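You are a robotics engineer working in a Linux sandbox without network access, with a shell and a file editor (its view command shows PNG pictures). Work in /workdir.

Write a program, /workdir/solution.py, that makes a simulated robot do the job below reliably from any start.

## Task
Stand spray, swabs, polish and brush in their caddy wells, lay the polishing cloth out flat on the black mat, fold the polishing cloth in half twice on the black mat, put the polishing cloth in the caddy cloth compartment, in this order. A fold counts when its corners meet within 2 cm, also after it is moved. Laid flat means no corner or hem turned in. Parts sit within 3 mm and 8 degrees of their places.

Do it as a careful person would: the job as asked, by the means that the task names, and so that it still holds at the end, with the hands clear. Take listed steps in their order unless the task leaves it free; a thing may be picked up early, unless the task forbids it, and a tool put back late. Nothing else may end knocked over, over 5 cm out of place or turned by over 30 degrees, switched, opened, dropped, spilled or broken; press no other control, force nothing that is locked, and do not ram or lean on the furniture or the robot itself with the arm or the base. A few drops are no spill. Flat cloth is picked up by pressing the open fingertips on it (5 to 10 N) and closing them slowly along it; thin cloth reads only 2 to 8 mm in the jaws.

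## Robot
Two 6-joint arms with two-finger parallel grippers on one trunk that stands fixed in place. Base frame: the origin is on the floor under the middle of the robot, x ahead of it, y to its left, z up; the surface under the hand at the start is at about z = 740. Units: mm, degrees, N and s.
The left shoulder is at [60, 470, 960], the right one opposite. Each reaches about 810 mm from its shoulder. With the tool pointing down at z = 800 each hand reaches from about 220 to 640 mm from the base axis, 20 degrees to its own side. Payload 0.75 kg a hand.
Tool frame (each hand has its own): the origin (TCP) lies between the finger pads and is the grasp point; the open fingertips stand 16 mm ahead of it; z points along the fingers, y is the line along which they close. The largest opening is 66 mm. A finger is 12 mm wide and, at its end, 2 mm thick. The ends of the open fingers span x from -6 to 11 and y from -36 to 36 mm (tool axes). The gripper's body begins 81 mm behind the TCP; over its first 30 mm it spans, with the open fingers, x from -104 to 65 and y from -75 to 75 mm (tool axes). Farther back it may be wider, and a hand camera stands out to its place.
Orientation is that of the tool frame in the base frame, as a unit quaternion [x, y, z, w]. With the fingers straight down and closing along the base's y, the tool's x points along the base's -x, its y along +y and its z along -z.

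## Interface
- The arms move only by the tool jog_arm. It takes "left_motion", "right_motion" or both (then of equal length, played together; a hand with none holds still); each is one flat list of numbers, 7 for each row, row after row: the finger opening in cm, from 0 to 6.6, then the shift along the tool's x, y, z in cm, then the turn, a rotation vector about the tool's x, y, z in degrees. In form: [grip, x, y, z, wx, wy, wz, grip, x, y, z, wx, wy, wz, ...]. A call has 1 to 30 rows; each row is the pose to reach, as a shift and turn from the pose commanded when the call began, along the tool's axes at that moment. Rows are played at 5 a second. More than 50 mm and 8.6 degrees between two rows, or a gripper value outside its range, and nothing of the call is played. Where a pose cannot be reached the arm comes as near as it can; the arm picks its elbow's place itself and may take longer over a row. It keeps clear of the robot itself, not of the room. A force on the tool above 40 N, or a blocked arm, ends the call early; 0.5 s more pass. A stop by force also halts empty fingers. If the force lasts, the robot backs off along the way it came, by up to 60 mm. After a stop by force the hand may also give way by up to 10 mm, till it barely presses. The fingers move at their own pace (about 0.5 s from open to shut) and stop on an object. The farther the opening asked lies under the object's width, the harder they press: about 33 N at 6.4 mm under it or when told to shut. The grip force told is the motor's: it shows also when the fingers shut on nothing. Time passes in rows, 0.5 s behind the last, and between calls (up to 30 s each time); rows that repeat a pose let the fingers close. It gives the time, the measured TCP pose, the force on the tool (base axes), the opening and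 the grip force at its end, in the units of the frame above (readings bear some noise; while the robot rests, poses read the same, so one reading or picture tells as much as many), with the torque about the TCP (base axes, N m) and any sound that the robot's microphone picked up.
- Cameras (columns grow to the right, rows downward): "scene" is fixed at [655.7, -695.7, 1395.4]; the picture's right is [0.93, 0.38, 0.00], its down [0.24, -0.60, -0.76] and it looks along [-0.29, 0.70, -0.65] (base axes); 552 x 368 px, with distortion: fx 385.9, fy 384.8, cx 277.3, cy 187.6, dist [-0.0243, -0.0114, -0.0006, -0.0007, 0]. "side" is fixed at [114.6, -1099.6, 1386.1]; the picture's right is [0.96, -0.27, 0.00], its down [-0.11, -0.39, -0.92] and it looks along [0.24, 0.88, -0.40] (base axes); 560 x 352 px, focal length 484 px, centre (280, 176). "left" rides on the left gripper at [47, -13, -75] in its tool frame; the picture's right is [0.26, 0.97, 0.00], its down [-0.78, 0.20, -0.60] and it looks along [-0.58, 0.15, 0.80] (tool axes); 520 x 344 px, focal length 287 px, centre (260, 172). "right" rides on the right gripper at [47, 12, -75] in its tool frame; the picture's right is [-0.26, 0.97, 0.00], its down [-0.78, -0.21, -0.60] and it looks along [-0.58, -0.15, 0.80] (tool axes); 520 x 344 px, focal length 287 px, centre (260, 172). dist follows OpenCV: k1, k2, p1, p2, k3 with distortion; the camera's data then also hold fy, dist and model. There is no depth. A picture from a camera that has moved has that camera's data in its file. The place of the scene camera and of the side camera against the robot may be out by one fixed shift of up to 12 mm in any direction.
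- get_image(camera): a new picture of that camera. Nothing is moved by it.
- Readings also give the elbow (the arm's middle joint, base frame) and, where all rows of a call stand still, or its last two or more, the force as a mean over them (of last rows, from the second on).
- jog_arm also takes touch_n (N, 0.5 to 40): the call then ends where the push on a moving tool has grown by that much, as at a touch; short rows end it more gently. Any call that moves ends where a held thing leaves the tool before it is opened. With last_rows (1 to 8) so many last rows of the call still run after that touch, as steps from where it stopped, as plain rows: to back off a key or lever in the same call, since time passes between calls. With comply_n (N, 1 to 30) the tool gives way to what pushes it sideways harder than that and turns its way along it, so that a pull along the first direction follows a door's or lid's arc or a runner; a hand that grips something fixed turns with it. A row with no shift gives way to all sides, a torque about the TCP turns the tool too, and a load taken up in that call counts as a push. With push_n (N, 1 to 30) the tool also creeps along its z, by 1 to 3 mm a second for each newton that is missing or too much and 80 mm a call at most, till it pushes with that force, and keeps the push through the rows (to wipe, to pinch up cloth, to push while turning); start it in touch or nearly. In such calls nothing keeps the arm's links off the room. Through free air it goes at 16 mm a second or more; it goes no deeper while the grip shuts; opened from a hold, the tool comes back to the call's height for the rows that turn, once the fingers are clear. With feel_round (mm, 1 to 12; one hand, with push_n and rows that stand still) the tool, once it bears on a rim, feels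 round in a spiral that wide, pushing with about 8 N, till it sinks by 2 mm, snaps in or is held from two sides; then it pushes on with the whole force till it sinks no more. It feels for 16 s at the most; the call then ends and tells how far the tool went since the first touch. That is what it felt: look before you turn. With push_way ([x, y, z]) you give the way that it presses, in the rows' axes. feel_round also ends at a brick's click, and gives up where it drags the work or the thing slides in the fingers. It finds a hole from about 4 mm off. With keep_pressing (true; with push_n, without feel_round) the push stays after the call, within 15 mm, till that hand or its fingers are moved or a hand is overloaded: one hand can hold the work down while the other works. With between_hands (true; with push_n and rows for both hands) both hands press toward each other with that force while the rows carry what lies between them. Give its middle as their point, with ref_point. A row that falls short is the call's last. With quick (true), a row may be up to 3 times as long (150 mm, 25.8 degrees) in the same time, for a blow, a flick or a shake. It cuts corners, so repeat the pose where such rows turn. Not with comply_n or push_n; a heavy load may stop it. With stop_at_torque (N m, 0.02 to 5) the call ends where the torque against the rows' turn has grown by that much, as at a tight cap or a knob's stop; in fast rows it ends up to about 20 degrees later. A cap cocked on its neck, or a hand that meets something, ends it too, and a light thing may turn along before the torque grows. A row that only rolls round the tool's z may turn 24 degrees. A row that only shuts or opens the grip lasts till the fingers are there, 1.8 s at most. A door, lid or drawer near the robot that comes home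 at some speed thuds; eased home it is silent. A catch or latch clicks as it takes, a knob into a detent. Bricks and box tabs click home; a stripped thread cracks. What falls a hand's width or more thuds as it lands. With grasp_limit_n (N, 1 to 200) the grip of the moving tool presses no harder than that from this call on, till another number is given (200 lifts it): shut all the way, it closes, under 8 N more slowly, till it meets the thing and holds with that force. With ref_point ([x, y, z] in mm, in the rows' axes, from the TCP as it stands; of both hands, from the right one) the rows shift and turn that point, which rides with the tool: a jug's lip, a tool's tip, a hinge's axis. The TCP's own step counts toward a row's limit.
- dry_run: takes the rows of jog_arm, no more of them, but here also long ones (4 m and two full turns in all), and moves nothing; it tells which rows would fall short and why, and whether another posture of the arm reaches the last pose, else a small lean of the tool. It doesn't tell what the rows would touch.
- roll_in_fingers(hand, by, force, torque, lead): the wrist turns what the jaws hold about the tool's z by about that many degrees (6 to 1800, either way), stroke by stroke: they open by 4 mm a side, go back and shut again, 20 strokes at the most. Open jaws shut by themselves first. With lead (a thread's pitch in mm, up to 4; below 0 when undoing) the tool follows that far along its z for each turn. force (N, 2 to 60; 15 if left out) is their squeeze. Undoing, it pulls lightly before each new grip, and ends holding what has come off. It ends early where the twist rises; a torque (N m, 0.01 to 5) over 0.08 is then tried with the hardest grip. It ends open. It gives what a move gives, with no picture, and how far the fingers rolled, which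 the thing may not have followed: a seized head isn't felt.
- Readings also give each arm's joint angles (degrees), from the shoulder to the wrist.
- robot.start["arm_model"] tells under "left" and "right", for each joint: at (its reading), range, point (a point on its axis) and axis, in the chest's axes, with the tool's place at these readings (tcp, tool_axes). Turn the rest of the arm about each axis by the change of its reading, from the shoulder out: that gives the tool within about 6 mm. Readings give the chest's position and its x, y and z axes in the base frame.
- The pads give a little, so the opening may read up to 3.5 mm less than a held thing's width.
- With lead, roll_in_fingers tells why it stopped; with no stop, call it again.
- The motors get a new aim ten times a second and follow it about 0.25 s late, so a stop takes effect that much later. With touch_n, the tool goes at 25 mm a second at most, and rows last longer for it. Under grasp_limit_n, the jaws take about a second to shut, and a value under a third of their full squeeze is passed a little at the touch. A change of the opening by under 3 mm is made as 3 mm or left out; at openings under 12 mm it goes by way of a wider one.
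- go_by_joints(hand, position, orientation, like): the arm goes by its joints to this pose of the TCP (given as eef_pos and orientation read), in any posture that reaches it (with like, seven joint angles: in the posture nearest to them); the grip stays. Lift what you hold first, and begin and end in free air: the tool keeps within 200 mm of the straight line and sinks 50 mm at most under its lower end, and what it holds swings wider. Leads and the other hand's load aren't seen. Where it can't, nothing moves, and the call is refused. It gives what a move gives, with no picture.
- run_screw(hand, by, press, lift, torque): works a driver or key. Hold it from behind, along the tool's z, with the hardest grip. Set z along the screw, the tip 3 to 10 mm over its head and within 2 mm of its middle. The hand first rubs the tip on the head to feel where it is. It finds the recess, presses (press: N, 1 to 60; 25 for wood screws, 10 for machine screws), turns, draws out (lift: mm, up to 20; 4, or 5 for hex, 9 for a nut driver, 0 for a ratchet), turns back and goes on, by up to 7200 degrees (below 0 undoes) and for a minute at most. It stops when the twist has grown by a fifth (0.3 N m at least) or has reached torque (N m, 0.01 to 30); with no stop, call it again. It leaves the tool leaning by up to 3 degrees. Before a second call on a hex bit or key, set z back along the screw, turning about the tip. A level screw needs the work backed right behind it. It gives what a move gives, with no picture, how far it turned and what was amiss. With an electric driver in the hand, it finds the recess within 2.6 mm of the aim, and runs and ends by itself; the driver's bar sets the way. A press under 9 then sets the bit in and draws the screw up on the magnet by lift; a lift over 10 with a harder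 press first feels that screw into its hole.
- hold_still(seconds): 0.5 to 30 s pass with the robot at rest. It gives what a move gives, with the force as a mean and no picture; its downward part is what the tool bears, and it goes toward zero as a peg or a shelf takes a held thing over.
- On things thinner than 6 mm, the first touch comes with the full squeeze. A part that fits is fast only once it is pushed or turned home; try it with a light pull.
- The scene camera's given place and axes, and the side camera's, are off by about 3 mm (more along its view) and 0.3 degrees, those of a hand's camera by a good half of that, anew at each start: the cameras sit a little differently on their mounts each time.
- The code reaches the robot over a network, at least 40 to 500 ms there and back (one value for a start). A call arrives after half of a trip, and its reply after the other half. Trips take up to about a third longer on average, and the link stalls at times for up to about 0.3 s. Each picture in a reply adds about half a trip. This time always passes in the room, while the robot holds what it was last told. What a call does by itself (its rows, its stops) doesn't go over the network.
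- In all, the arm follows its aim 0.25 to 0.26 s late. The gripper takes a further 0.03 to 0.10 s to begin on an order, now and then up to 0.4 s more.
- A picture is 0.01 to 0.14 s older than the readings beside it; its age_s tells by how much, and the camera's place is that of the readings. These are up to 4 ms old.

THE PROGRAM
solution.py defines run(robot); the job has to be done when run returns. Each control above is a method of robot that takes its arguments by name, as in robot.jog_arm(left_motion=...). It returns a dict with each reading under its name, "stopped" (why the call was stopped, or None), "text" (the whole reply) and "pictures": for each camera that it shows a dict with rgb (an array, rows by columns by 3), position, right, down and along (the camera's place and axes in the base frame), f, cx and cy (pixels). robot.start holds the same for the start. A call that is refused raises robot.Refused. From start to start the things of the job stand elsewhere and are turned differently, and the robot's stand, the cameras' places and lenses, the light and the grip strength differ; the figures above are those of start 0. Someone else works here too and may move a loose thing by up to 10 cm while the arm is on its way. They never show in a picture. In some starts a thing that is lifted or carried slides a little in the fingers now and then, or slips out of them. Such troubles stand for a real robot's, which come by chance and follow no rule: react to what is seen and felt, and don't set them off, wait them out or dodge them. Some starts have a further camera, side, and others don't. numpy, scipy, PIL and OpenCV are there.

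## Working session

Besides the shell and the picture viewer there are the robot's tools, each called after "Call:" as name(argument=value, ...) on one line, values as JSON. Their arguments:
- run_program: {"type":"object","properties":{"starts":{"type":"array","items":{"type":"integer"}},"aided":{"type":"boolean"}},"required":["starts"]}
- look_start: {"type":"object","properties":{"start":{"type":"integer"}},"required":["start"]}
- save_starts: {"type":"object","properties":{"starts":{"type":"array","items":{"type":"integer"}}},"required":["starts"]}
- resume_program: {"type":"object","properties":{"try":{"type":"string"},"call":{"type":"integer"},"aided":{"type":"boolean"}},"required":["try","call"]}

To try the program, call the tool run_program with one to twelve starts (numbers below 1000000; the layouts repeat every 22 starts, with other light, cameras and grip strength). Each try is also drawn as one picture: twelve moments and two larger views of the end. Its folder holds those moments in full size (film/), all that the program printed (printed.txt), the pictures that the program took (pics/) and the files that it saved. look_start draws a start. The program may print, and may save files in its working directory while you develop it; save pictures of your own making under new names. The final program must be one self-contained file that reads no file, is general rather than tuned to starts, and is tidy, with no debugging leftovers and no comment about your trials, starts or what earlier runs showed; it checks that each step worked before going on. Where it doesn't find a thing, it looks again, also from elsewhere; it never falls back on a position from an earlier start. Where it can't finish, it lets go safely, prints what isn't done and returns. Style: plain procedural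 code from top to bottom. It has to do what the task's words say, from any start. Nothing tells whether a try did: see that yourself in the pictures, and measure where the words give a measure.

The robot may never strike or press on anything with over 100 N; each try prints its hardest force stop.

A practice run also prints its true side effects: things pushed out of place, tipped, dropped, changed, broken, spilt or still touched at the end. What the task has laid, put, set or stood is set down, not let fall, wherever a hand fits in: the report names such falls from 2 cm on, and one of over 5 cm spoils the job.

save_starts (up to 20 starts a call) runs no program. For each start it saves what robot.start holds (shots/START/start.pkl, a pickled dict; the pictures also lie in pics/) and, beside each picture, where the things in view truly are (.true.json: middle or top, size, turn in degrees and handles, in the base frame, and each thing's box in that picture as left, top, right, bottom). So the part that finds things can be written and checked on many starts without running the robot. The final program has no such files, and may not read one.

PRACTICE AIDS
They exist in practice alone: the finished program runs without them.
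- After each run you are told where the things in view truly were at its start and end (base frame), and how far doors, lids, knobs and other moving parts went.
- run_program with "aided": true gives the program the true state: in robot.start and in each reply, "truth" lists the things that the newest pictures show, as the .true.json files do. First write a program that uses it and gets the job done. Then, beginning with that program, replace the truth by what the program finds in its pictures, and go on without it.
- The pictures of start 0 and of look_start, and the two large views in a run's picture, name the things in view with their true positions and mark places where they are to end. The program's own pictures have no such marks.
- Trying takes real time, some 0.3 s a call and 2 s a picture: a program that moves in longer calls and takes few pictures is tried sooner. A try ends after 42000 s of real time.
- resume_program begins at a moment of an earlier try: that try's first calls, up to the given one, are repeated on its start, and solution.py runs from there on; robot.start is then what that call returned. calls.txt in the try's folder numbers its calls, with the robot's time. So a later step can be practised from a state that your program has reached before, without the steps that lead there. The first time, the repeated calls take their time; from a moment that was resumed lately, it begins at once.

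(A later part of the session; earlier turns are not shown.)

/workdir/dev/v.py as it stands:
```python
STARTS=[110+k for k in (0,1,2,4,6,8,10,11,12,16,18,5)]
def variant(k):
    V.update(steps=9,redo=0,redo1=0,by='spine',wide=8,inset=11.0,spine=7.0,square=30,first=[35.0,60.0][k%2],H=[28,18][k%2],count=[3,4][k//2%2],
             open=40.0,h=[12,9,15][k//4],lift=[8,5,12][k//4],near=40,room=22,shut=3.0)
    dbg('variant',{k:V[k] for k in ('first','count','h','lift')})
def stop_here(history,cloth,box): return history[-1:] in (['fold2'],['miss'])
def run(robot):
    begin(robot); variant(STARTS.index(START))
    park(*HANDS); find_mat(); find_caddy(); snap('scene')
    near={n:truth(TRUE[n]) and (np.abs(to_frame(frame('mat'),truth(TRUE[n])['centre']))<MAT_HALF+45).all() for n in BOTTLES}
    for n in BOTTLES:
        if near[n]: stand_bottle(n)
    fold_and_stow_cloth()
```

```bash
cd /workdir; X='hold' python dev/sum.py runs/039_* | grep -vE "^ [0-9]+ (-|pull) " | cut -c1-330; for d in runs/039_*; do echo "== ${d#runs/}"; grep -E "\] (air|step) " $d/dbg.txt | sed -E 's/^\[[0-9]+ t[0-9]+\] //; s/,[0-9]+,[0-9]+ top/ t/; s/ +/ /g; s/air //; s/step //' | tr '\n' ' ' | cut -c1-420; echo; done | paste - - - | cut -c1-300
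```

```text
== 039_start110 {first=35.0,count=3,h=12,lift=8} real 1912 
 173 spread s0.96 297x299 S270,289,282,297 d9,7,4,10 h3 o0.96 D280,267,289,296,408,393 top14 |
 212 draw s0.98 307x301 S288,279,291,296 d9,3,3,8 h8 o0.97 D289,288,278,294,413,400 top17 |
 253 iron s0.99 302x305 S292,295,295,292 d3,2,2,1 h3 o0.97 D293,290,295,293,407,421 top7 | shut [2.0,2.0];
 297 fold1 s0.50 150x303 S141,297,142,300 d0,3,7,3 h2 o0.50 D4,4,293,298,296,296 top12 (4,147,1)(-1,-147,4)(-3,-149,1)(1,149,1) | TRY tip 38 [(39,-28),(84,0),(128,0)] D5,5,284,289,286,287 top37; TRY walk [4.0,3.2,3.6,5.3] D14,6,232,246,235,243 top38;
 381 fold2 s0.27 162x157 S147,140,158,145 d6,7,11,4 h2 o0.27 D17,11,12,5,21,10 top24 (-10,7,2)(-2,0,9)(7,-6,4)(5,-1,1) |
== 039_start111 {first=60.0,count=3,h=12,lift=8} real 2079 
 179 spread s0.96 296x299 S270,288,283,296 d11,8,4,7 h4 o0.96 D282,269,289,298,409,395 top14 |
 218 draw s0.98 303x300 S287,285,290,295 d9,3,3,5 h4 o0.98 D290,287,284,296,416,402 top10 |
 258 iron s0.98 299x307 S290,295,295,291 d3,1,2,1 h4 o0.98 D294,289,294,293,407,421 top7 | shut [2.3,2.3];
 301 fold1 s0.50 152x304 S143,298,144,295 d1,8,5,3 h5 o0.51 D5,5,297,297,294,300 top11 (4,147,2)(0,-150,3)(-4,-147,1)(0,150,1) | TRY tip 41 [(39,-28),(85,0),(130,0)] D5,4,280,283,280,284 top37; TRY walk [3.8,3.6,6.5,1.9] D5,12,235,249,247,237 top40;
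 380 miss s0.48 160x291 S139,287,149,269 d6,9,6,2 h17 o0.48 D2,13,274,288,287,275 top26 |
== 039_start112 {first=35.0,count=4,h=12,lift=8} real 2645 <run_path>.Unfinished: the cloth is not folded and stowed
 134 spread s0.95 295x302 S280,290,264,293 d13,6,3,12 h4 o0.94 D260,279,290,295,413,382 top16 |
 173 draw s0.99 303x302 S289,288,285,294 d11,3,4,8 h3 o0.99 D285,287,288,294,417,400 top10 |
 214 iron s0.97 304x301 S291,296,290,291 d4,2,1,2 h4 o0.96 D291,290,296,292,404,422 top6 | shut [1.7,2.0]; hold 0 9 284 ['c3:2','c2:3'];
 260 turn s0.87 268x302 S263,293,251,300 d4,1,2,1 h6 o0.85 D245,233,298,291,373,385 top24 | shut [2.7,2.7]; hold 0 0.21 280 ['c0:22','c1:6'];
 306 turn s0.83 250x304 S246,297,243,298 d2,0,3,1 h4 o0.83 D197,194,293,297,354,353 top12 | shut [3.2,2.0]; hold 0 0.17 280 ['',''];
 353 turn s0.75 224x306 S215,298,216,299 d5,3,4,2 h3 o0.73 D143,137,295,289,318,328 top13 | shut [3.2,4.2]; hold 0 1.03 295 ['',''];
 403 spread s0.84 257x303 S245,297,251,297 d1,7,2,0 h9 o0.84 D225,223,295,294,373,368 top23 |
== 039_start114 {first=60.0,count=4,h=12,lift=8} real 2223 
 186 spread s0.96 297x299 S271,288,286,297 d11,5,4,7 h4 o0.95 D284,267,288,297,407,396 top13 |
 224 draw s1.00 303x302 S287,286,292,296 d9,5,3,5 h4 o0.97 D290,285,285,296,414,404 top9 |
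 254 iron s0.98 306x300 S287,295,295,291 d4,3,1,1 h5 o0.96 D293,286,295,292,404,421 top8 | shut [1.7,2.0];
 299 fold1 s0.51 154x305 S145,298,144,298 d1,5,8,3 h4 o0.51 D4,4,296,297,294,299 top11 (3,147,1)(1,-149,3)(-3,-148,1)(0,150,1) | TRY tip 37 [(52,-28),(79,-12),(105,0),(132,0)] D5,4,274,277,273,278 top40; TRY walk [3.3,4.3,5.3,3.3,2.0] D46,94,226,239,199,253 top46;
 386 miss s0.48 158x294 S144,286,136,275 d3,4,17,1 h11 o0.48 D46,94,262,284,245,291 top31 |
== 039_start115 {first=60.0,count=4,h=15,lift=12} real 2612 
 220 spread s0.96 300x298 S275,290,281,296 d10,7,2,7 h3 o0.95 D278,273,289,297,412,391 top13 |
 258 draw s0.99 303x301 S288,287,292,295 d9,4,2,6 h4 o0.98 D292,288,286,296,417,404 top11 |
 288 iron s1.00 302x305 S291,297,300,294 d5,3,0,0 h3 o0.98 D295,289,296,295,410,421 top6 | shut [2.4,2.4]; OOR;
 333 fold1 s0.52 154x305 S146,299,148,300 d4,3,3,4 h2 o0.52 D7,5,296,298,294,300 top10 (5,147,5)(0,-150,4)(-5,-148,2)(0,151,2) | TRY tip 33 [(64,-28),(86,-16),(109,0),(131,0)] D5,5,277,278,274,281 top37; LOSTr; TRY walk [3.2,3.4,3.1,3.7,3.7] D6,5,214,220,216,219 top48;
 436 fold2 s0.27 160x155 S150,146,156,144 d4,6,5,5 h1 o0.26 D11,7,12,4,13,9 top13 (-7,3,1)(0,1,11)(3,-3,6)(4,-1,2) |
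== 039_start116 {first=35.0,count=3,h=9,lift=5} real 2096 
 179 spread s0.96 298x300 S280,294,268,294 d13,6,4,11 h5 o0.96 D268,278,293,293,412,388 top21 |
 218 draw s0.98 304x300 S288,278,290,294 d11,3,2,5 h9 o0.97 D289,286,278,296,409,403 top18 |
 259 iron s0.98 308x301 S291,298,293,291 d4,1,1,1 h4 o0.98 D294,288,296,291,405,422 top7 | shut [2.0,1.7];
 302 fold1 s0.50 151x304 S140,300,143,297 d1,3,7,2 h5 o0.51 D5,5,297,298,294,301 top12 (4,147,2)(0,-150,3)(-4,-147,1)(0,151,1) | TRY tip 43 [(39,-24),(84,0),(128,0)] D6,6,289,292,286,295 top35; TRY walk [3.3,3.2,3.5,4.0] D12,15,224,245,235,234 top39;
 382 fold2 s0.27 165x154 S146,137,163,145 d5,8,11,3 h2 o0.27 D20,17,7,1,21,17 top26 (-10,7,3)(-5,4,9)(8,-6,2)(7,-5,1) |
== 039_start118 {first=60.0,count=3,h=9,lift=5} real 2569 
 175 spread s0.94 293x302 S277,293,263,295 d8,5,3,11 h6 o0.94 D264,276,294,296,414,385 top22 |
 214 draw s0.99 303x302 S289,290,290,294 d6,5,1,6 h5 o0.98 D289,289,290,296,417,406 top11 |
 254 iron s0.98 302x301 S291,295,293,292 d3,3,0,0 h4 o0.97 D293,290,296,292,408,420 top8 | shut [2.2,2.2];
 298 fold1 s0.50 151x304 S141,299,144,296 d2,5,6,0 h4 o0.51 D3,3,298,298,296,299 top12 (6,148,1)(-3,-150,2)(-6,-148,1)(3,150,1) | TRY tip 36 [(63,-20),(96,0),(129,0)] D4,2,276,278,275,279 top39; TRY walk [4.1,4.4,3.3,3.0] D44,33,177,245,210,212 top42;
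 380 fold2 s0.28 168x172 S150,149,158,139 d3,1,22,9 h12 o0.28 D49,28,70,4,48,25 top26 (-34,25,2)(15,-26,4)(10,2,4)(8,-2,3) |
== 039_start120 {first=35.0,count=4,h=9,lift=5} real 2620 
 293 spread s0.97 296x304 S280,289,283,296 d8,6,3,5 h3 o0.97 D279,279,289,296,414,394 top11 |
 334 iron s1.01 303x303 S293,295,297,297 d4,5,1,1 h2 o1.00 D296,292,296,297,416,420 top6 | shut [1.6,1.6]; OOR;
 377 fold1 s0.51 152x305 S138,298,148,300 d3,5,4,2 h2 o0.51 D4,8,295,298,299,294 top14 (8,149,4)(-3,-147,4)(-10,-150,1)(6,147,1) | TRY tip 39 [(39,-24),(69,-4),(98,0),(128,0)] D3,7,272,274,276,270 top42; TRY walk [2.7,2.0,3.1,3.5,0.0] D4,7,270,273,276,267 top42;
 462 miss s0.47 160x298 S143,294,151,263 d1,9,12,1 h28 o0.47 D3,7,289,294,294,289 top26 |
== 039_start121 {first=60.0,count=4,h=9,lift=5} real 2514 
 123 spread s0.96 295x301 S272,289,284,298 d8,6,3,5 h3 o0.96 D284,271,288,297,410,395 top13 |
 162 draw s0.99 303x301 S290,283,293,295 d9,2,3,4 h4 o0.97 D292,288,283,295,415,404 top9 |
 202 iron s0.97 308x300 S292,295,293,291 d3,1,1,2 h5 o0.97 D292,287,295,292,403,422 top6 | shut [2.5,1.6];
 246 fold1 s0.50 154x305 S143,301,145,294 d2,5,6,2 h6 o0.51 D4,7,297,297,293,301 top11 (4,147,2)(0,-151,3)(-6,-147,1)(3,151,2) | TRY tip 39 [(39,-28),(69,-12),(98,0),(127,0)] D5,4,279,281,277,283 top39; TRY walk [3.9,4.3,4.3,2.5,1.9] D41,95,211,215,180,233 top46;
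 333 miss s0.44 160x280 S139,255,133,270 d16,1,11,1 h16 o0.45 D41,95,246,255,220,270 top40 |
== 039_start122 {first=35.0,count=3,h=15,lift=12} real 2172 
 177 spread s0.94 295x300 S270,295,272,295 d14,1,4,11 h5 o0.93 D270,261,291,295,408,382 top15 |
 215 draw s0.98 303x299 S289,288,283,296 d10,3,1,7 h4 o0.96 D282,282,288,295,415,396 top11 |
 256 iron s0.99 309x302 S296,298,293,294 d4,2,2,1 h5 o0.98 D293,289,297,294,409,421 top8 | shut [2.1,1.6]; OOR;
 299 fold1 s0.50 150x306 S141,301,145,300 d1,4,5,2 h3 o0.51 D4,11,298,297,295,300 top12 (4,148,3)(0,-150,11)(-4,-147,1)(0,150,1) | TRY tip 44 [(39,-24),(84,0),(128,0)] D4,11,282,283,280,284 top38; TRY walk [3.0,3.2,3.2,3.5] D3,12,233,241,239,235 top43;
 389 fold2 s0.27 161x158 S151,139,157,143 d3,15,6,2 h2 o0.27 D10,13,13,5,9,16 top19 (-5,0,1)(-3,5,14)(4,0,4)(4,-5,3) |
== 039_start126 {first=60.0,count=3,h=15,lift=12} real 2426 
 177 spread s0.97 297x303 S280,291,275,294 d11,8,3,8 h2 o0.95 D273,279,293,295,414,392 top12 |
 216 draw s0.99 303x301 S287,285,288,294 d9,5,3,8 h4 o0.96 D287,287,287,294,415,402 top9 |
 257 iron s0.98 306x300 S289,295,295,291 d5,3,2,1 h3 o0.97 D294,289,297,292,407,421 top7 | shut [2.3,2.3];
 301 fold1 s0.50 152x304 S141,297,146,296 d1,9,4,2 h5 o0.51 D5,5,297,297,295,299 top12 (5,148,2)(-1,-150,1)(-6,-148,1)(1,150,2) | TRY tip 41 [(45,-28),(86,0),(127,0)] D5,4,267,270,266,271 top41; TRY walk [3.1,4.7,3.1,2.0] D44,121,223,230,192,244 top51;
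 376 miss s0.43 154x273 S138,269,133,257 d5,5,16,1 h10 o0.44 D41,119,254,269,235,275 top40 |
== 039_start128 {first=35.0,count=4,h=15,lift=12} real 2074 
 178 spread s0.96 291x301 S274,288,281,297 d7,5,4,3 h3 o0.95 D282,274,286,296,409,395 top12 |
 217 draw s0.98 301x300 S289,281,293,295 d8,3,3,4 h7 o0.98 D292,289,281,295,413,404 top13 |
 257 iron s0.96 298x307 S288,294,289,290 d2,2,2,1 h4 o0.95 D290,288,294,290,400,421 top7 | shut [2.2,1.9];
 301 fold1 s0.48 150x303 S129,293,144,290 d2,11,8,1 h5 o0.50 D3,11,291,298,300,289 top22 (8,148,3)(-4,-143,4)(-11,-151,1)(6,147,1) | TRY tip 41 [(45,-28),(70,-16),(95,0),(121,-4)] D3,10,285,290,293,283 top36; TRY walk [3.7,3.7,3.2,3.4,3.9] D2,9,239,243,244,238 top39;
 397 fold2 s0.27 158x160 S140,156,148,145 d3,14,6,3 h3 o0.27 D9,11,9,1,9,12 top20 (-4,0,1)(-2,7,7)(3,-3,5)(3,-4,4) |
== 039_start110	[-0.6 0.1 1.1]  3.20 D5,6,265,272 t36 [-1.7 -1.1 -2.9]  3.60 D6,6,246,254 t37 [-0.4 -0.1 -0.7]  5.30 D14,6,232,246 t38 	
== 039_start111	[ 0. 1. -0.5]  3.60 D4,10,257,269 t39 [ 0.8 -0.6 0.3]  6.50 D4,13,240,255 t39 [ 0.4 -1.8 0.1]  1.90 D5,12,235,249 t40 	
== 039_start112		== 039_start114
[-0.9 -0.1 0.6]  4.30 D30,93,246,262 t41 [ 0.8 -0.9 0.8]  5.30 D45,93,235,251 t42 [-0.5 0.1 0.8]  3.30 D47,94,227,242 t46 [-2. -1.2 -0.2]  2.00 D46,94,226,239 t46 		== 039_start115
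[-0.1 -0.9 -2.5]  3.40 D5,4,257,260 t36 [-1. 0.2 -1. ]  3.10 D5,5,241,246 t39 [-3. -0.8 -2. ]  3.70 D5,5,217,222 t42 [-0.6 0.5 1. ]  3.70 D6,5,214,220 t48 		== 039_start116
[-0.1 -0.1 0.7]  3.20 D5,5,272,275 t34 [ 0.3 -0.2 -1.1]  3.50 D5,7,246,253 t34 [ 0.1 -0.5 -0.9]  4.00 D12,15,224,245 t39 		== 039_start118
[-1. -0.4 0.3]  4.40 D13,53,214,258 t39 [-0.6 -0.9 -0.3]  3.30 D33,34,187,247 t43 [ 0.6 0. -1.4]  3.00 D44,33,177,245 t42 		== 039_start120
[-1. 0.4 -0.5]  2.00 D3,7,254,258 t42 [1.1 0.2 0.3]  3.10 D3,8,269,273 t42 [ 0.3 -0.1 0.1]  3.50 D4,7,270,273 t42 [0.3 0.7 0.4]  0.00 D4,7,270,273 t42 		== 039_start121
[ 0.1 -0.4 1.1]  4.30 D13,108,245,248 t38 [-0.5 0.6 -1.2]  4.30 D23,96,225,236 t51 [-0.5 1.1 0.1]  2.50 D36,95,216,218 t49 [-0.2 -1.1 -0.9]  1.90 D41,95,211,215 t46 		== 039_start122
[-0.8 0.7 -0.6]  3.20 D5,11,259,264 t38 [-1.2 1. -0.3]  3.20 D4,10,248,253 t42 [-0. -0.2 0.5]  3.50 D3,12,233,241 t43 		== 039_start126
[-0.5 -0.3 0.2]  4.70 D23,116,232,239 t42 [-0.9 0.2 0.3]  3.10 D37,120,226,232 t52 [-0.7 -0.5 -0.6]  2.00 D44,121,223,230 t51 		== 039_start128
[ 0.6 -0.3 0.7]  3.70 D2,11,262,268 t36 [ 0.1 -0.2 0.9]  3.20 D2,9,249,252 t37 [ 0.2 -0.5 0.3]  3.40 D2,8,247,250 t38 [-0.1 -0.3 0.8]  3.90 D2,9,239,243 t39 		
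```

```bash
cd /workdir && wc -l src/*.py dev/v.py dev/common.py && cat src/d_cloth.py
```

```text
  595 src/a_core.py
  368 src/b_bottles.py
  296 src/c_hands.py
  138 src/c_see.py
  392 src/d_cloth.py
   26 src/z_main.py
   13 dev/v.py
   25 dev/common.py
 1853 total


# ---------------------------------------------------------------- spreading the cloth

# distance from the end, height and roll of the hands while they lay down what hangs from them
SPREAD_PATH = ((360, 285, 0), (265, 230, 0), (75, 45, 0), (0, 28, 0))
HALF_PATH = ((205, 160, 0), (145, 125, 0.2), (35, 25, 0.4), (0, 18, 0.6))
QUARTER_PATH = ((190, 155, 0.7), (145, 115, 0.7), (90, 68, 0.7), (35, 25, 0.5), (0, 18, 0.5))
HEM, INSET, ALONG_HEM = 5.0, 23.0, 8.0
ASKEW, BACKWARDS = 0.52, 3.17


def on_mat(x, y):
    """The place x behind the nearest line of the mat on which the hands work, and y left of its middle."""
    return from_frame(frame("mat"), (max(20 - MAT_HALF[0], 242 - frame("mat")[0]) + x, y))


def best_y():
    """How far left of the mat's middle both hands work best, with the fingers clear of the caddy."""
    return np.clip(-40 - frame("mat")[1], -25, 10)


def within_reach(hand, xy):
    outward = xy - SHOULDER[hand][:2]
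    return xy - unit(outward) * max(norm(outward) - 565, 0)


def lies_on_mat(cloth):
    return (np.abs(to_frame(frame("mat"), cloth.edge)) < MAT_HALF + 4).all()


def hem_end(corner, sign):
    """A corner as the end of the hem that leaves it anticlockwise (1) or clockwise (-1).

    Gives the point, and the headings along that hem and across it.
    """
    return corner.point, corner.bisector - sign * np.pi / 4, corner.bisector + sign * np.pi / 4


def pinch_place(point, along, across):
    """Where to pinch beside the end of a hem, and the yaws that close across the hem."""
    return point + ALONG_HEM * direction(along) + INSET * direction(across), [along, along + np.pi]


def pull(cloth, corner, end):
    """Draws a corner over the mat to the place end; tells whether a hand could reach it."""
    for hand, sign in product(("right", "left"), (1, -1)):
        goal = within_reach(hand, end)
        turn = np.clip(0.7 * wrap(frame("mat")[2] - 0.9 - corner.bisector), -0.8, 0.8)
        grips = best_grips({hand: grip_options(hand, *pinch_place(*hem_end(corner, sign)), turn, goal)})
        if grips:
            if pinch(cloth, grips, 35.0, 45, thickest=9):
                ends = {hand: (goal, grips[hand][1] + turn, 0.0)}
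                carry([(between(grips, ends, share), 25, 0) for share in (0.3, 0.6, 1)], None, 100)
                smooth_out(ends, hem_end(corner, sign)[2] + turn)
            return True
    return False


def spread(cloth, hold):
    """Lifts the cloth at two places and lays it out on the mat; tells whether the hands could reach them.

    A hem that faces the robot stays on its side. Otherwise the hands go away from the robot, so that the
    corners that hang lowest come to lie where they are best reached.
    """
    yaw = frame("mat")[2] + (0 if hold.facing else 0.15)
    middle = on_mat(25, best_y()) if hold.facing else on_mat(max(275, 545 - on_mat(0, 0)[0]), best_y() + 20)
    for hands in (HANDS,) if hold.facing else (HANDS[::-1], HANDS):
        places, options, turns, corners = dict(zip(hands, hold.places)), {}, {}, {}
        if abs(wrap(heading(places["left"][0] - places["right"][0]) - np.pi / 2)) > 1.75:
            continue
        for hand in HANDS:
            point, along, across = places[hand]
            corners[hand] = middle + SIGN[hand] * hold.length / 2 * direction(yaw + np.pi / 2)
            turns[hand] = wrap(yaw - SIGN[hand] * np.pi / 2 - along)
            options[hand] = grip_options(hand, *pinch_place(point, along, across), turns[hand], corners[hand])
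            options[hand] += [(cost + 0.4, grip) for cost, grip in
                              grip_options(hand, *pinch_place(point, across, along), turns[hand], corners[hand])
                              if not hold.facing]
        grips = best_grips(options)
        if grips:
            S.held = [grip[0] for grip in grips.values()]
            if pinch(cloth, grips, 35.0, 45, thickest=9):
                ends = {hand: (from_frame(np.r_[corners[hand], turns[hand]], xy - places[hand][0]), start + turns[hand], 0)
                        for hand, (xy, start, _) in grips.items()}
                level = best_grips({hand: grip_options(hand, xy, [end]) for hand, (xy, end, _) in ends.items()})
                way = yaw if hold.facing else yaw + np.pi
                drag_lay(grips, level or ends, way, SPREAD_PATH)
                if level:
                    smooth_out(level, way)
                else:
                    let_go(ends, yaw, roll=0.0)
                S.held = list(corners.values())
            return True
    return False


def find_holds(cloth, corners):
    """Pairs of places at which two hands might lift the cloth, each with its promise of laying it flat.

    Best are both ends of a hem, then a corner and a place along its hem, then any two tips far apart.
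    """
    holds, count = [], len(cloth.edge)
    for a, b in permutations(corners, 2):
        arc, chord, places = (b.index - a.index) % count, norm(a.point - b.point), [hem_end(a, 1), hem_end(b, -1)]
        hem = np.exp(-((arc - SIDE + 8) / 40) ** 2) * ramp(chord, 130, 245) ** 2 * ramp(chord, SIDE + 20, SIDE + 8)
        holds += [(weight * hem * a.quality * b.quality, places, SIDE - 3, facing)
                  for facing, weight in ((True, 1.6), (False, 0.6))]
        if arc < count / 2 and chord > 180:
            holds.append((0.02 * (chord / SIDE) ** 2 * (0.5 + a.quality + b.quality), places, min(chord - 15, 345), False))
    for corner, sign, arc in product(corners, (1, -1), range(280, 160, -22)):
        run = cloth.edge[(corner.index + sign * np.arange(arc)) % count]
        along = heading(run[-30] - run[-1])
        place = (run[-1], along, along - sign * np.pi / 2)
        innermost = pinch_place(*place)[0] + 16 * direction(place[2])
        if cv2.pointPolygonTest(cloth.edge.astype(np.float32), tuple(innermost), True) > 4:
            score = 0.25 * corner.quality * (arc / 280) ** 2 * ramp(norm(run[-1] - run[0]) / arc, 0.88, 0.97)
            holds.append((score, [hem_end(corner, sign), place][::sign], arc, False))
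    return [SimpleNamespace(score=score, places=places, length=length, facing=facing)
            for score, places, length, facing in sorted(holds, key=lambda hold: -hold[0]) if score > 0.001]


def side_hold(cloth, box, side):
    """A hold at the ends of the straight part of the outline's near (0) or far (2) side, to turn the cloth by."""
    along = heading(box.corners[side] - box.corners[side - 1])
    run, off = to_frame(np.r_[box.corners[side], along], cloth.edge).T
    first, last = (cloth.edge[(sign * run - 4 * np.abs(off)).argmax()] for sign in (-1, 1))
    places = [(first, along, along + np.pi / 2), (last, along + np.pi, along + np.pi / 2)]
    return SimpleNamespace(score=9, places=places, length=min(norm(last - first), SIDE) - 3, facing=False)


def open_up(cloth, known_holds, history, dice):
    """Takes one step with a cloth that does not lie flat; returns its name.

    The places that were held last count for less, as they did not lead to a flat cloth.
    """
    corners = find_corners(cloth)
    for corner in corners:
        fresh = min([ramp(norm(corner.point - xy), 40, 100) for xy in S.held], default=1)
        corner.quality = (corner.quality + 0.05) * (0.3 + 0.7 * fresh) * dice.uniform(0.8, 1)
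    corners.sort(key=lambda corner: -corner.quality)
    S.held = []
    dbg("corners", [(c.point, round(c.quality, 2), true_corner(c.point)) for c in corners if c.quality > 0.1 or true_corner(c.point)])
    for corner in [] if history else corners:
        end = on_mat(55, min(to_frame(frame("mat"), corner.point)[1] + 140, 120))
        inward = cloth.middle - corner.point
        if inward[0] > max(0.65 * norm(inward), 55) and pull(cloth, corner, end):
            return "pull"
    for rank, hold in enumerate(known_holds + find_holds(cloth, corners)):
        labels = [true_corner(place[0]) for place in hold.places]
        if spread(cloth, hold):
            dbg("hold", rank, hold.score, int(hold.length), labels)
            return "spread" if hold.facing else "turn"
    if any(pull(cloth, corner, on_mat(100, 0) + 0.3 * (corner.point - cloth.middle)) for corner in corners):
        return "pull"
    raise Unfinished("the cloth lies out of reach")


def draw_flat(cloth, box):
    """Draws the cloth away by its far corners, which unrolls the near hem; tells whether there was room for it."""
    _, right, left, _ = box.corners
    along = unit(left - right)
    away = np.array([along[1], -along[0]])
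    depth, side = to_frame(np.r_[(left + right) / 2, heading(away)], cloth.edge).T
    near = (depth < -SIDE / 2) & (cloth.inward @ away > 0.6)
    distance = np.clip(2 * (SIDE + depth[near].max()) + 20, 40, 110) if near.any() else 110
    x, y = to_frame(frame("mat"), (left + right) / 2)
    x = min(x + distance, MAT_HALF[0] - 70)
    distance = x - to_frame(frame("mat"), (left + right) / 2)[0]
    y += np.clip(best_y() - y, -distance / 3, distance / 3)
    yaw = heading(away) + np.clip(wrap(frame("mat")[2] - heading(away)), -distance / 600, distance / 600)
    goal, now = np.r_[from_frame(frame("mat"), (x, y)), yaw], np.r_[(left + right) / 2, heading(away)]
    grips, shifts = {}, {}
    for hand, back in product(HANDS, range(110, 10, -8)):
        place = np.array([-back, SIGN[hand] * (norm(left - right) / 2 - 14)])
        start, end = from_frame(now, place), from_frame(goal, place + [0, SIGN[hand] * (SIDE - norm(left - right)) / 2])
        options = grip_options(hand, end, [heading(end - SHOULDER[hand][:2])])
        if options and options[0][1][2] < 0.65 and reachable(hand, *tip_pose((start, *options[0][1][1:]))):
            grips[hand], shifts[hand] = (start, *options[0][1][1:]), end - start
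    dbg("draw_flat", distance, {hand: (to_frame(now, grips[hand][0]), shifts[hand]) for hand in grips})
    if distance < 25 or len(grips) < 2:
        return False
    goals = hover(cloth, grips, 0.0, 60)
    if goals:
        touch_down(goals, 4.0)
        move({hand: [(aim(hand)[0] + at(shifts[hand], 0), aim(hand)[1])] for hand in HANDS}, 30)
        rise({hand: (p + at(shifts[hand], 0), axes) for hand, (p, axes) in goals.items()}, 28, 20)
        S.held = [xy + distance * away for xy in S.held]
    return True


def iron(cloth, box, stretch):
    """Presses on the ends of the shorter diagonal and draws them apart.

    With stretch this takes out the creases between them; without, it only pulls the cloth square.
    """
    diagonals = norm(box.tips[:2] - box.tips[2:])
    right = diagonals.argmin()
    out = unit(box.tips[right + 2] - box.tips[right])
    options = {hand: [] for hand in HANDS}
    for hand, inset in product(HANDS, (9,) if stretch else (9, 25, 45)):
        xy = box.tips[right + 1 + SIGN[hand]] - inset * SIGN[hand] * out
        end = xy + (20 if stretch else 8) * SIGN[hand] * out
        options[hand] += [(cost + inset, (xy, *grip[1:]))
                          for cost, grip in grip_options(hand, end, [heading(xy - SHOULDER[hand][:2])])[:2]]
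    grips = best_grips(options)
    goals = grips and hover(cloth, grips, 0.0, 60)
    if goals:
        touch_down(goals, 8.0 if stretch else 4.0)
        ways = {hand: SIGN[hand] * at(out, 0) for hand in HANDS}
        distance = 22 if stretch else np.ptp(diagonals) / 4 + 1.5
        if stretch:
            move({hand: [(aim(hand)[0] + distance * ways[hand], aim(hand)[1])] for hand in HANDS}, 12)
        else:
            slide({hand: (pose(hand)[0] + distance * ways[hand], None) for hand in HANDS}, ways)
        S.reading = S.robot.hold_still(seconds=2)
        dbg("ironed", right, mism())
        rise({hand: (p + distance * ways[hand], axes) for hand, (p, axes) in goals.items()}, 28, 20)
    return bool(grips)


def is_flat(cloth, box, slack):
    """No corner or hem is turned in, and no side falls short by more than slack."""
    return (cloth.share > 0.94 and box.hollow < 10 and box.dents.max() < 12 and box.sides.min() > SIDE - slack
            and lies_on_mat(cloth))


def flatten(cloth, box, history):
    """Takes one step with a cloth that lies nearly flat; returns its name, or None if none is of use."""
    recent = history[max([k for k, step in enumerate(history) if step not in ("draw", "iron")], default=0):]
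    far_side_whole = box.sides[1] > SIDE - 28 and box.dents[1:3].max() < 12
    near_side_whole = box.sides[::2].min() > SIDE - 18 and max(box.hollow, *box.dents[::3]) < 9 and lies_on_mat(cloth)
    if cloth.share > 0.8 and far_side_whole and not near_side_whole and recent.count("draw") < 2:
        if draw_flat(cloth, box):
            return "draw"
    diagonals, ironed = norm(box.tips[:2] - box.tips[2:]), recent.count("iron")
    slack = box.sides.min() < SIDE - 14 or (not ironed and diagonals.min() < SIDE * np.sqrt(2) - 12)
    needed = slack or np.ptp(diagonals) > V['square']
    if cloth.share > 0.92 and box.dents.max() < 14 and needed and ironed < 3 and iron(cloth, box, slack and ironed < 2):
        return "iron"
    return None


# ---------------------------------------------------------------- folding and stowing the cloth

def line_grips(line, insets, end, across_end, stretch=0.0):
    """Grips at the ends of a fold's line (left end first), and the same grips with the line's middle at end."""
    across = heading(line[0] - line[1])
    turn = wrap(across_end - across)
    places = {hand: xy - SIGN[hand] * inset * direction(across) for hand, xy, inset in zip(HANDS, line, insets)}
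    span = norm(places["left"] - places["right"]) + stretch
    ends = {hand: end + SIGN[hand] * span / 2 * direction(across_end) for hand in HANDS}
    grips = best_grips({hand: grip_options(hand, places[hand], [across, across + np.pi], turn, ends[hand])
                        for hand in HANDS}, 24.0)
    return grips, grips and {hand: (ends[hand], yaw + turn, lean * (hand == "left"))
                             for hand, (_, yaw, lean) in grips.items()}


def fold_first(cloth, box):
    """The spine is laid askew, so that both hands reach the ends of the next fold's line."""
    near_right, far_right, far_left, near_left = box.corners
    way = frame("mat")[2] - ASKEW
    creased = np.sign(np.mean([(xy - cloth.middle) @ direction(box.yaw) for xy in S.held] or [0]))
    line = [(near + far) / 2 + creased * 0.35 * np.clip(296 - side, 0, 12) * unit(far - near)
            for near, far, side in ((near_left, far_left, box.sides[2]), (near_right, far_right, box.sides[0]))]
    dbg("line", creased, box.sides)
    end = on_mat(np.clip(410 - on_mat(0, 0)[0], 135, 150), np.clip(-50 - frame("mat")[1], -24, -12)) - SIDE / 4 * direction(way)
    grips, ends = line_grips(line, (HEM, HEM), end, way + np.pi / 2)
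    if grips and pinch(cloth, grips, 34.0, 170):
        drag_lay(grips, ends, way, HALF_PATH)
        let_go(ends, way, roll=0.6)
        S.held = [grip[0] for grip in ends.values()]
    return bool(grips)


def fold_second(cloth, box):
    """The left hand takes the spine and the right hand both layers of the open edge; returns the step's name."""
    near_right, far_right, far_left, near_left = box.corners
    spine, hem = (near_left + near_right) / 2, (far_left + far_right) / 2 + unit(far_left - far_right)
    end = on_mat(max(150, 400 - on_mat(0, 0)[0]), np.clip(-45 - frame("mat")[1], -60, 80))
    grips, ends = line_grips([spine, hem], (V['spine'], V['inset']), end, BACKWARDS - np.pi / 2, V["wide"])
    if not grips:
        return None
    if not pinch_both_layers(cloth, grips):
        return "miss"
    dbg("half", [grip_width(hand) for hand in HANDS], snap("left") and "", mism())
    drag_lay(grips, ends, BACKWARDS, QUARTER_PATH)
    snap("left"); snap("right")
    let_go(ends, BACKWARDS, roll=0.5)
    S.held = [grip[0] for grip in ends.values()]
    return "fold2"


def unfold(cloth, box):
    """Hangs a badly folded quarter up by its top corner and lays it out across the mat."""
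    if V["by"] == "corner":
        place, across = pinch_place(box.corners[2], box.yaw + np.pi, box.yaw - np.pi / 2), box.yaw - np.pi / 2
    else:
        place, across = pinch_place(box.corners[1], box.yaw + np.pi / 2, box.yaw + np.pi), box.yaw + np.pi
    way = frame("mat")[2] + 2.35
    end, turn = within_reach("right", on_mat(300, best_y() - 150)), 0.0
    grips = best_grips({"right": grip_options("right", *place, turn, end)})
    if not grips:
        return None
    if not pinch(cloth, grips, 35.0, 100, 5.0, 9):
        return "miss"
    ends = {"right": (end, grips["right"][1] + turn, 0.0)}
    drag_lay(grips, ends, way, ((400, 395, 0), (340, 340, 0), (45, 45, 0), (0, 28, 0)))
    smooth_out(ends, way)
    S.held = []
    return "unfold"


def trail(points, towards):
    """The headings that a cloth takes up while it is drawn along these points."""
    headings = [towards]
    for step in np.diff(points, axis=0):
        headings.append(headings[-1] + norm(step) / 140 * np.sin(heading(step) - headings[-1]))
    return np.array(headings)


def stow(cloth, box):
    """Takes the folded cloth by its closed corner and draws it over the wall into the compartment."""
    closed, _, loose, _ = box.corners
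    towards, final = heading(closed - loose), frame("caddy")[2] + np.pi / 4
    inner, force, height = 30.0, 4.0, 42.0
    opening, inward = inner + 10, -direction(towards)
    xy = closed + (inner - opening / 2) * inward
    start = closed + inner * inward
    end = from_frame(frame("caddy"), COMPARTMENT + [78, 84] - 0.5 * inner)
    routes = []
    for x, y in product(range(-150, -20, 10), range(-160, -20, 20)):
        via = from_frame(frame("caddy"), (x, y))
        points = np.r_[np.linspace(start, via, 9), np.linspace(via, end, 9)[1:]]
        headings = trail(points, towards)
        routes.append((300 * abs(headings[-1] - final) + norm(via - start) + norm(end - via), points, headings))
    _, points, headings = min(routes, key=lambda route: route[0])
    dbg("route", to_frame(frame("caddy"), points[[0, 8, 16]]).ravel(), np.degrees(headings[[0, 8, 16]] - final))
    grips = best_grips({"left": grip_options("left", xy, [towards - np.pi / 2], final - towards, end)})
    if grips and pinch(cloth, grips, opening, 100, force, 9, at(inward, 0)):
        _, yaw, lean = grips["left"]
        ends = {"left": (end, yaw + final - towards, 0.0)}
        carry([({"left": (point, yaw + now - towards, lean * max(1 - k / 6, 0))}, height, 0.4 * ramp(k, 8, 13))
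               for k, (point, now) in enumerate(zip(points, headings))], final, 60)
        dbg("lay", grip_width("left"), mism())
        let_go(ends, final, 16, 0.4)
    return bool(grips)


def is_half(cloth, box):
    return 0.44 < cloth.share < 0.56 and box.depth < 158 and 280 < box.width < 310 and box.dents.max() < 13


def is_quarter(cloth, box):
    return 0.235 < cloth.share < 0.29 and max(box.depth, box.width) < 165 and box.dents.max() < 13


def in_compartment(cloth):
    dbg("in_compartment", to_frame(frame("caddy"), cloth.middle) - COMPARTMENT, (to_frame(frame("caddy"), cloth.edge) - COMPARTMENT).min(0), (to_frame(frame("caddy"), cloth.edge) - COMPARTMENT).max(0))
    return (np.abs(to_frame(frame("caddy"), cloth.middle) - COMPARTMENT) < 45).all()


def fold_and_stow_cloth():
    """Looks at the cloth, takes the step that its shape calls for, and looks again."""
    folds, history, dice, S.held = 0, [], np.random.default_rng(0), []
    for _ in range(V["steps"]):
        park(*HANDS)
        loosen("caddy", 3, 0.02)
        cloth = see_cloth()
        if not cloth:
            raise Unfinished("the cloth was not found")
        folds = min(folds, 0 if cloth.share > 0.7 else 1 if cloth.share > 0.4 else 2)
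        box = fit_box(cloth, (frame("mat")[2], frame("mat")[2] - ASKEW, BACKWARDS)[folds])
        report(history, cloth, box); checkpoint(str(len(history)), history=history, folds=folds)
        if stop_here(history, cloth, box) or folds == 2 and in_compartment(cloth):
            return
        if history[-1:] != ["turn"] and (step := flatten(cloth, box, history)):
            folds = 0
        elif is_flat(cloth, box, 19) and fold_first(cloth, box):
            folds, step = 1, "fold1"
        elif folds and is_half(cloth, box) and history.count("fold1") > V["redo1"] and (step := fold_second(cloth, box)):
            folds = 2
        elif folds == 2 and is_quarter(cloth, box) and history.count("fold2") > V["redo"] and stow(cloth, box):
            step = "stow"
        elif folds == 2 and history[-3:] != ["miss"] * 3 and (step := unfold(cloth, box)):
            folds = 2 * (step == "miss")
        else:
            square = folds == 1 or history[-1:] in (["draw"], ["iron"]) and cloth.share > 0.85
            holds = [side_hold(cloth, box, 0)] if square else []
            folds, step = 0, open_up(cloth, holds, history, dice)
        history.append(step)
    raise Unfinished("the cloth is not folded and stowed")
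```

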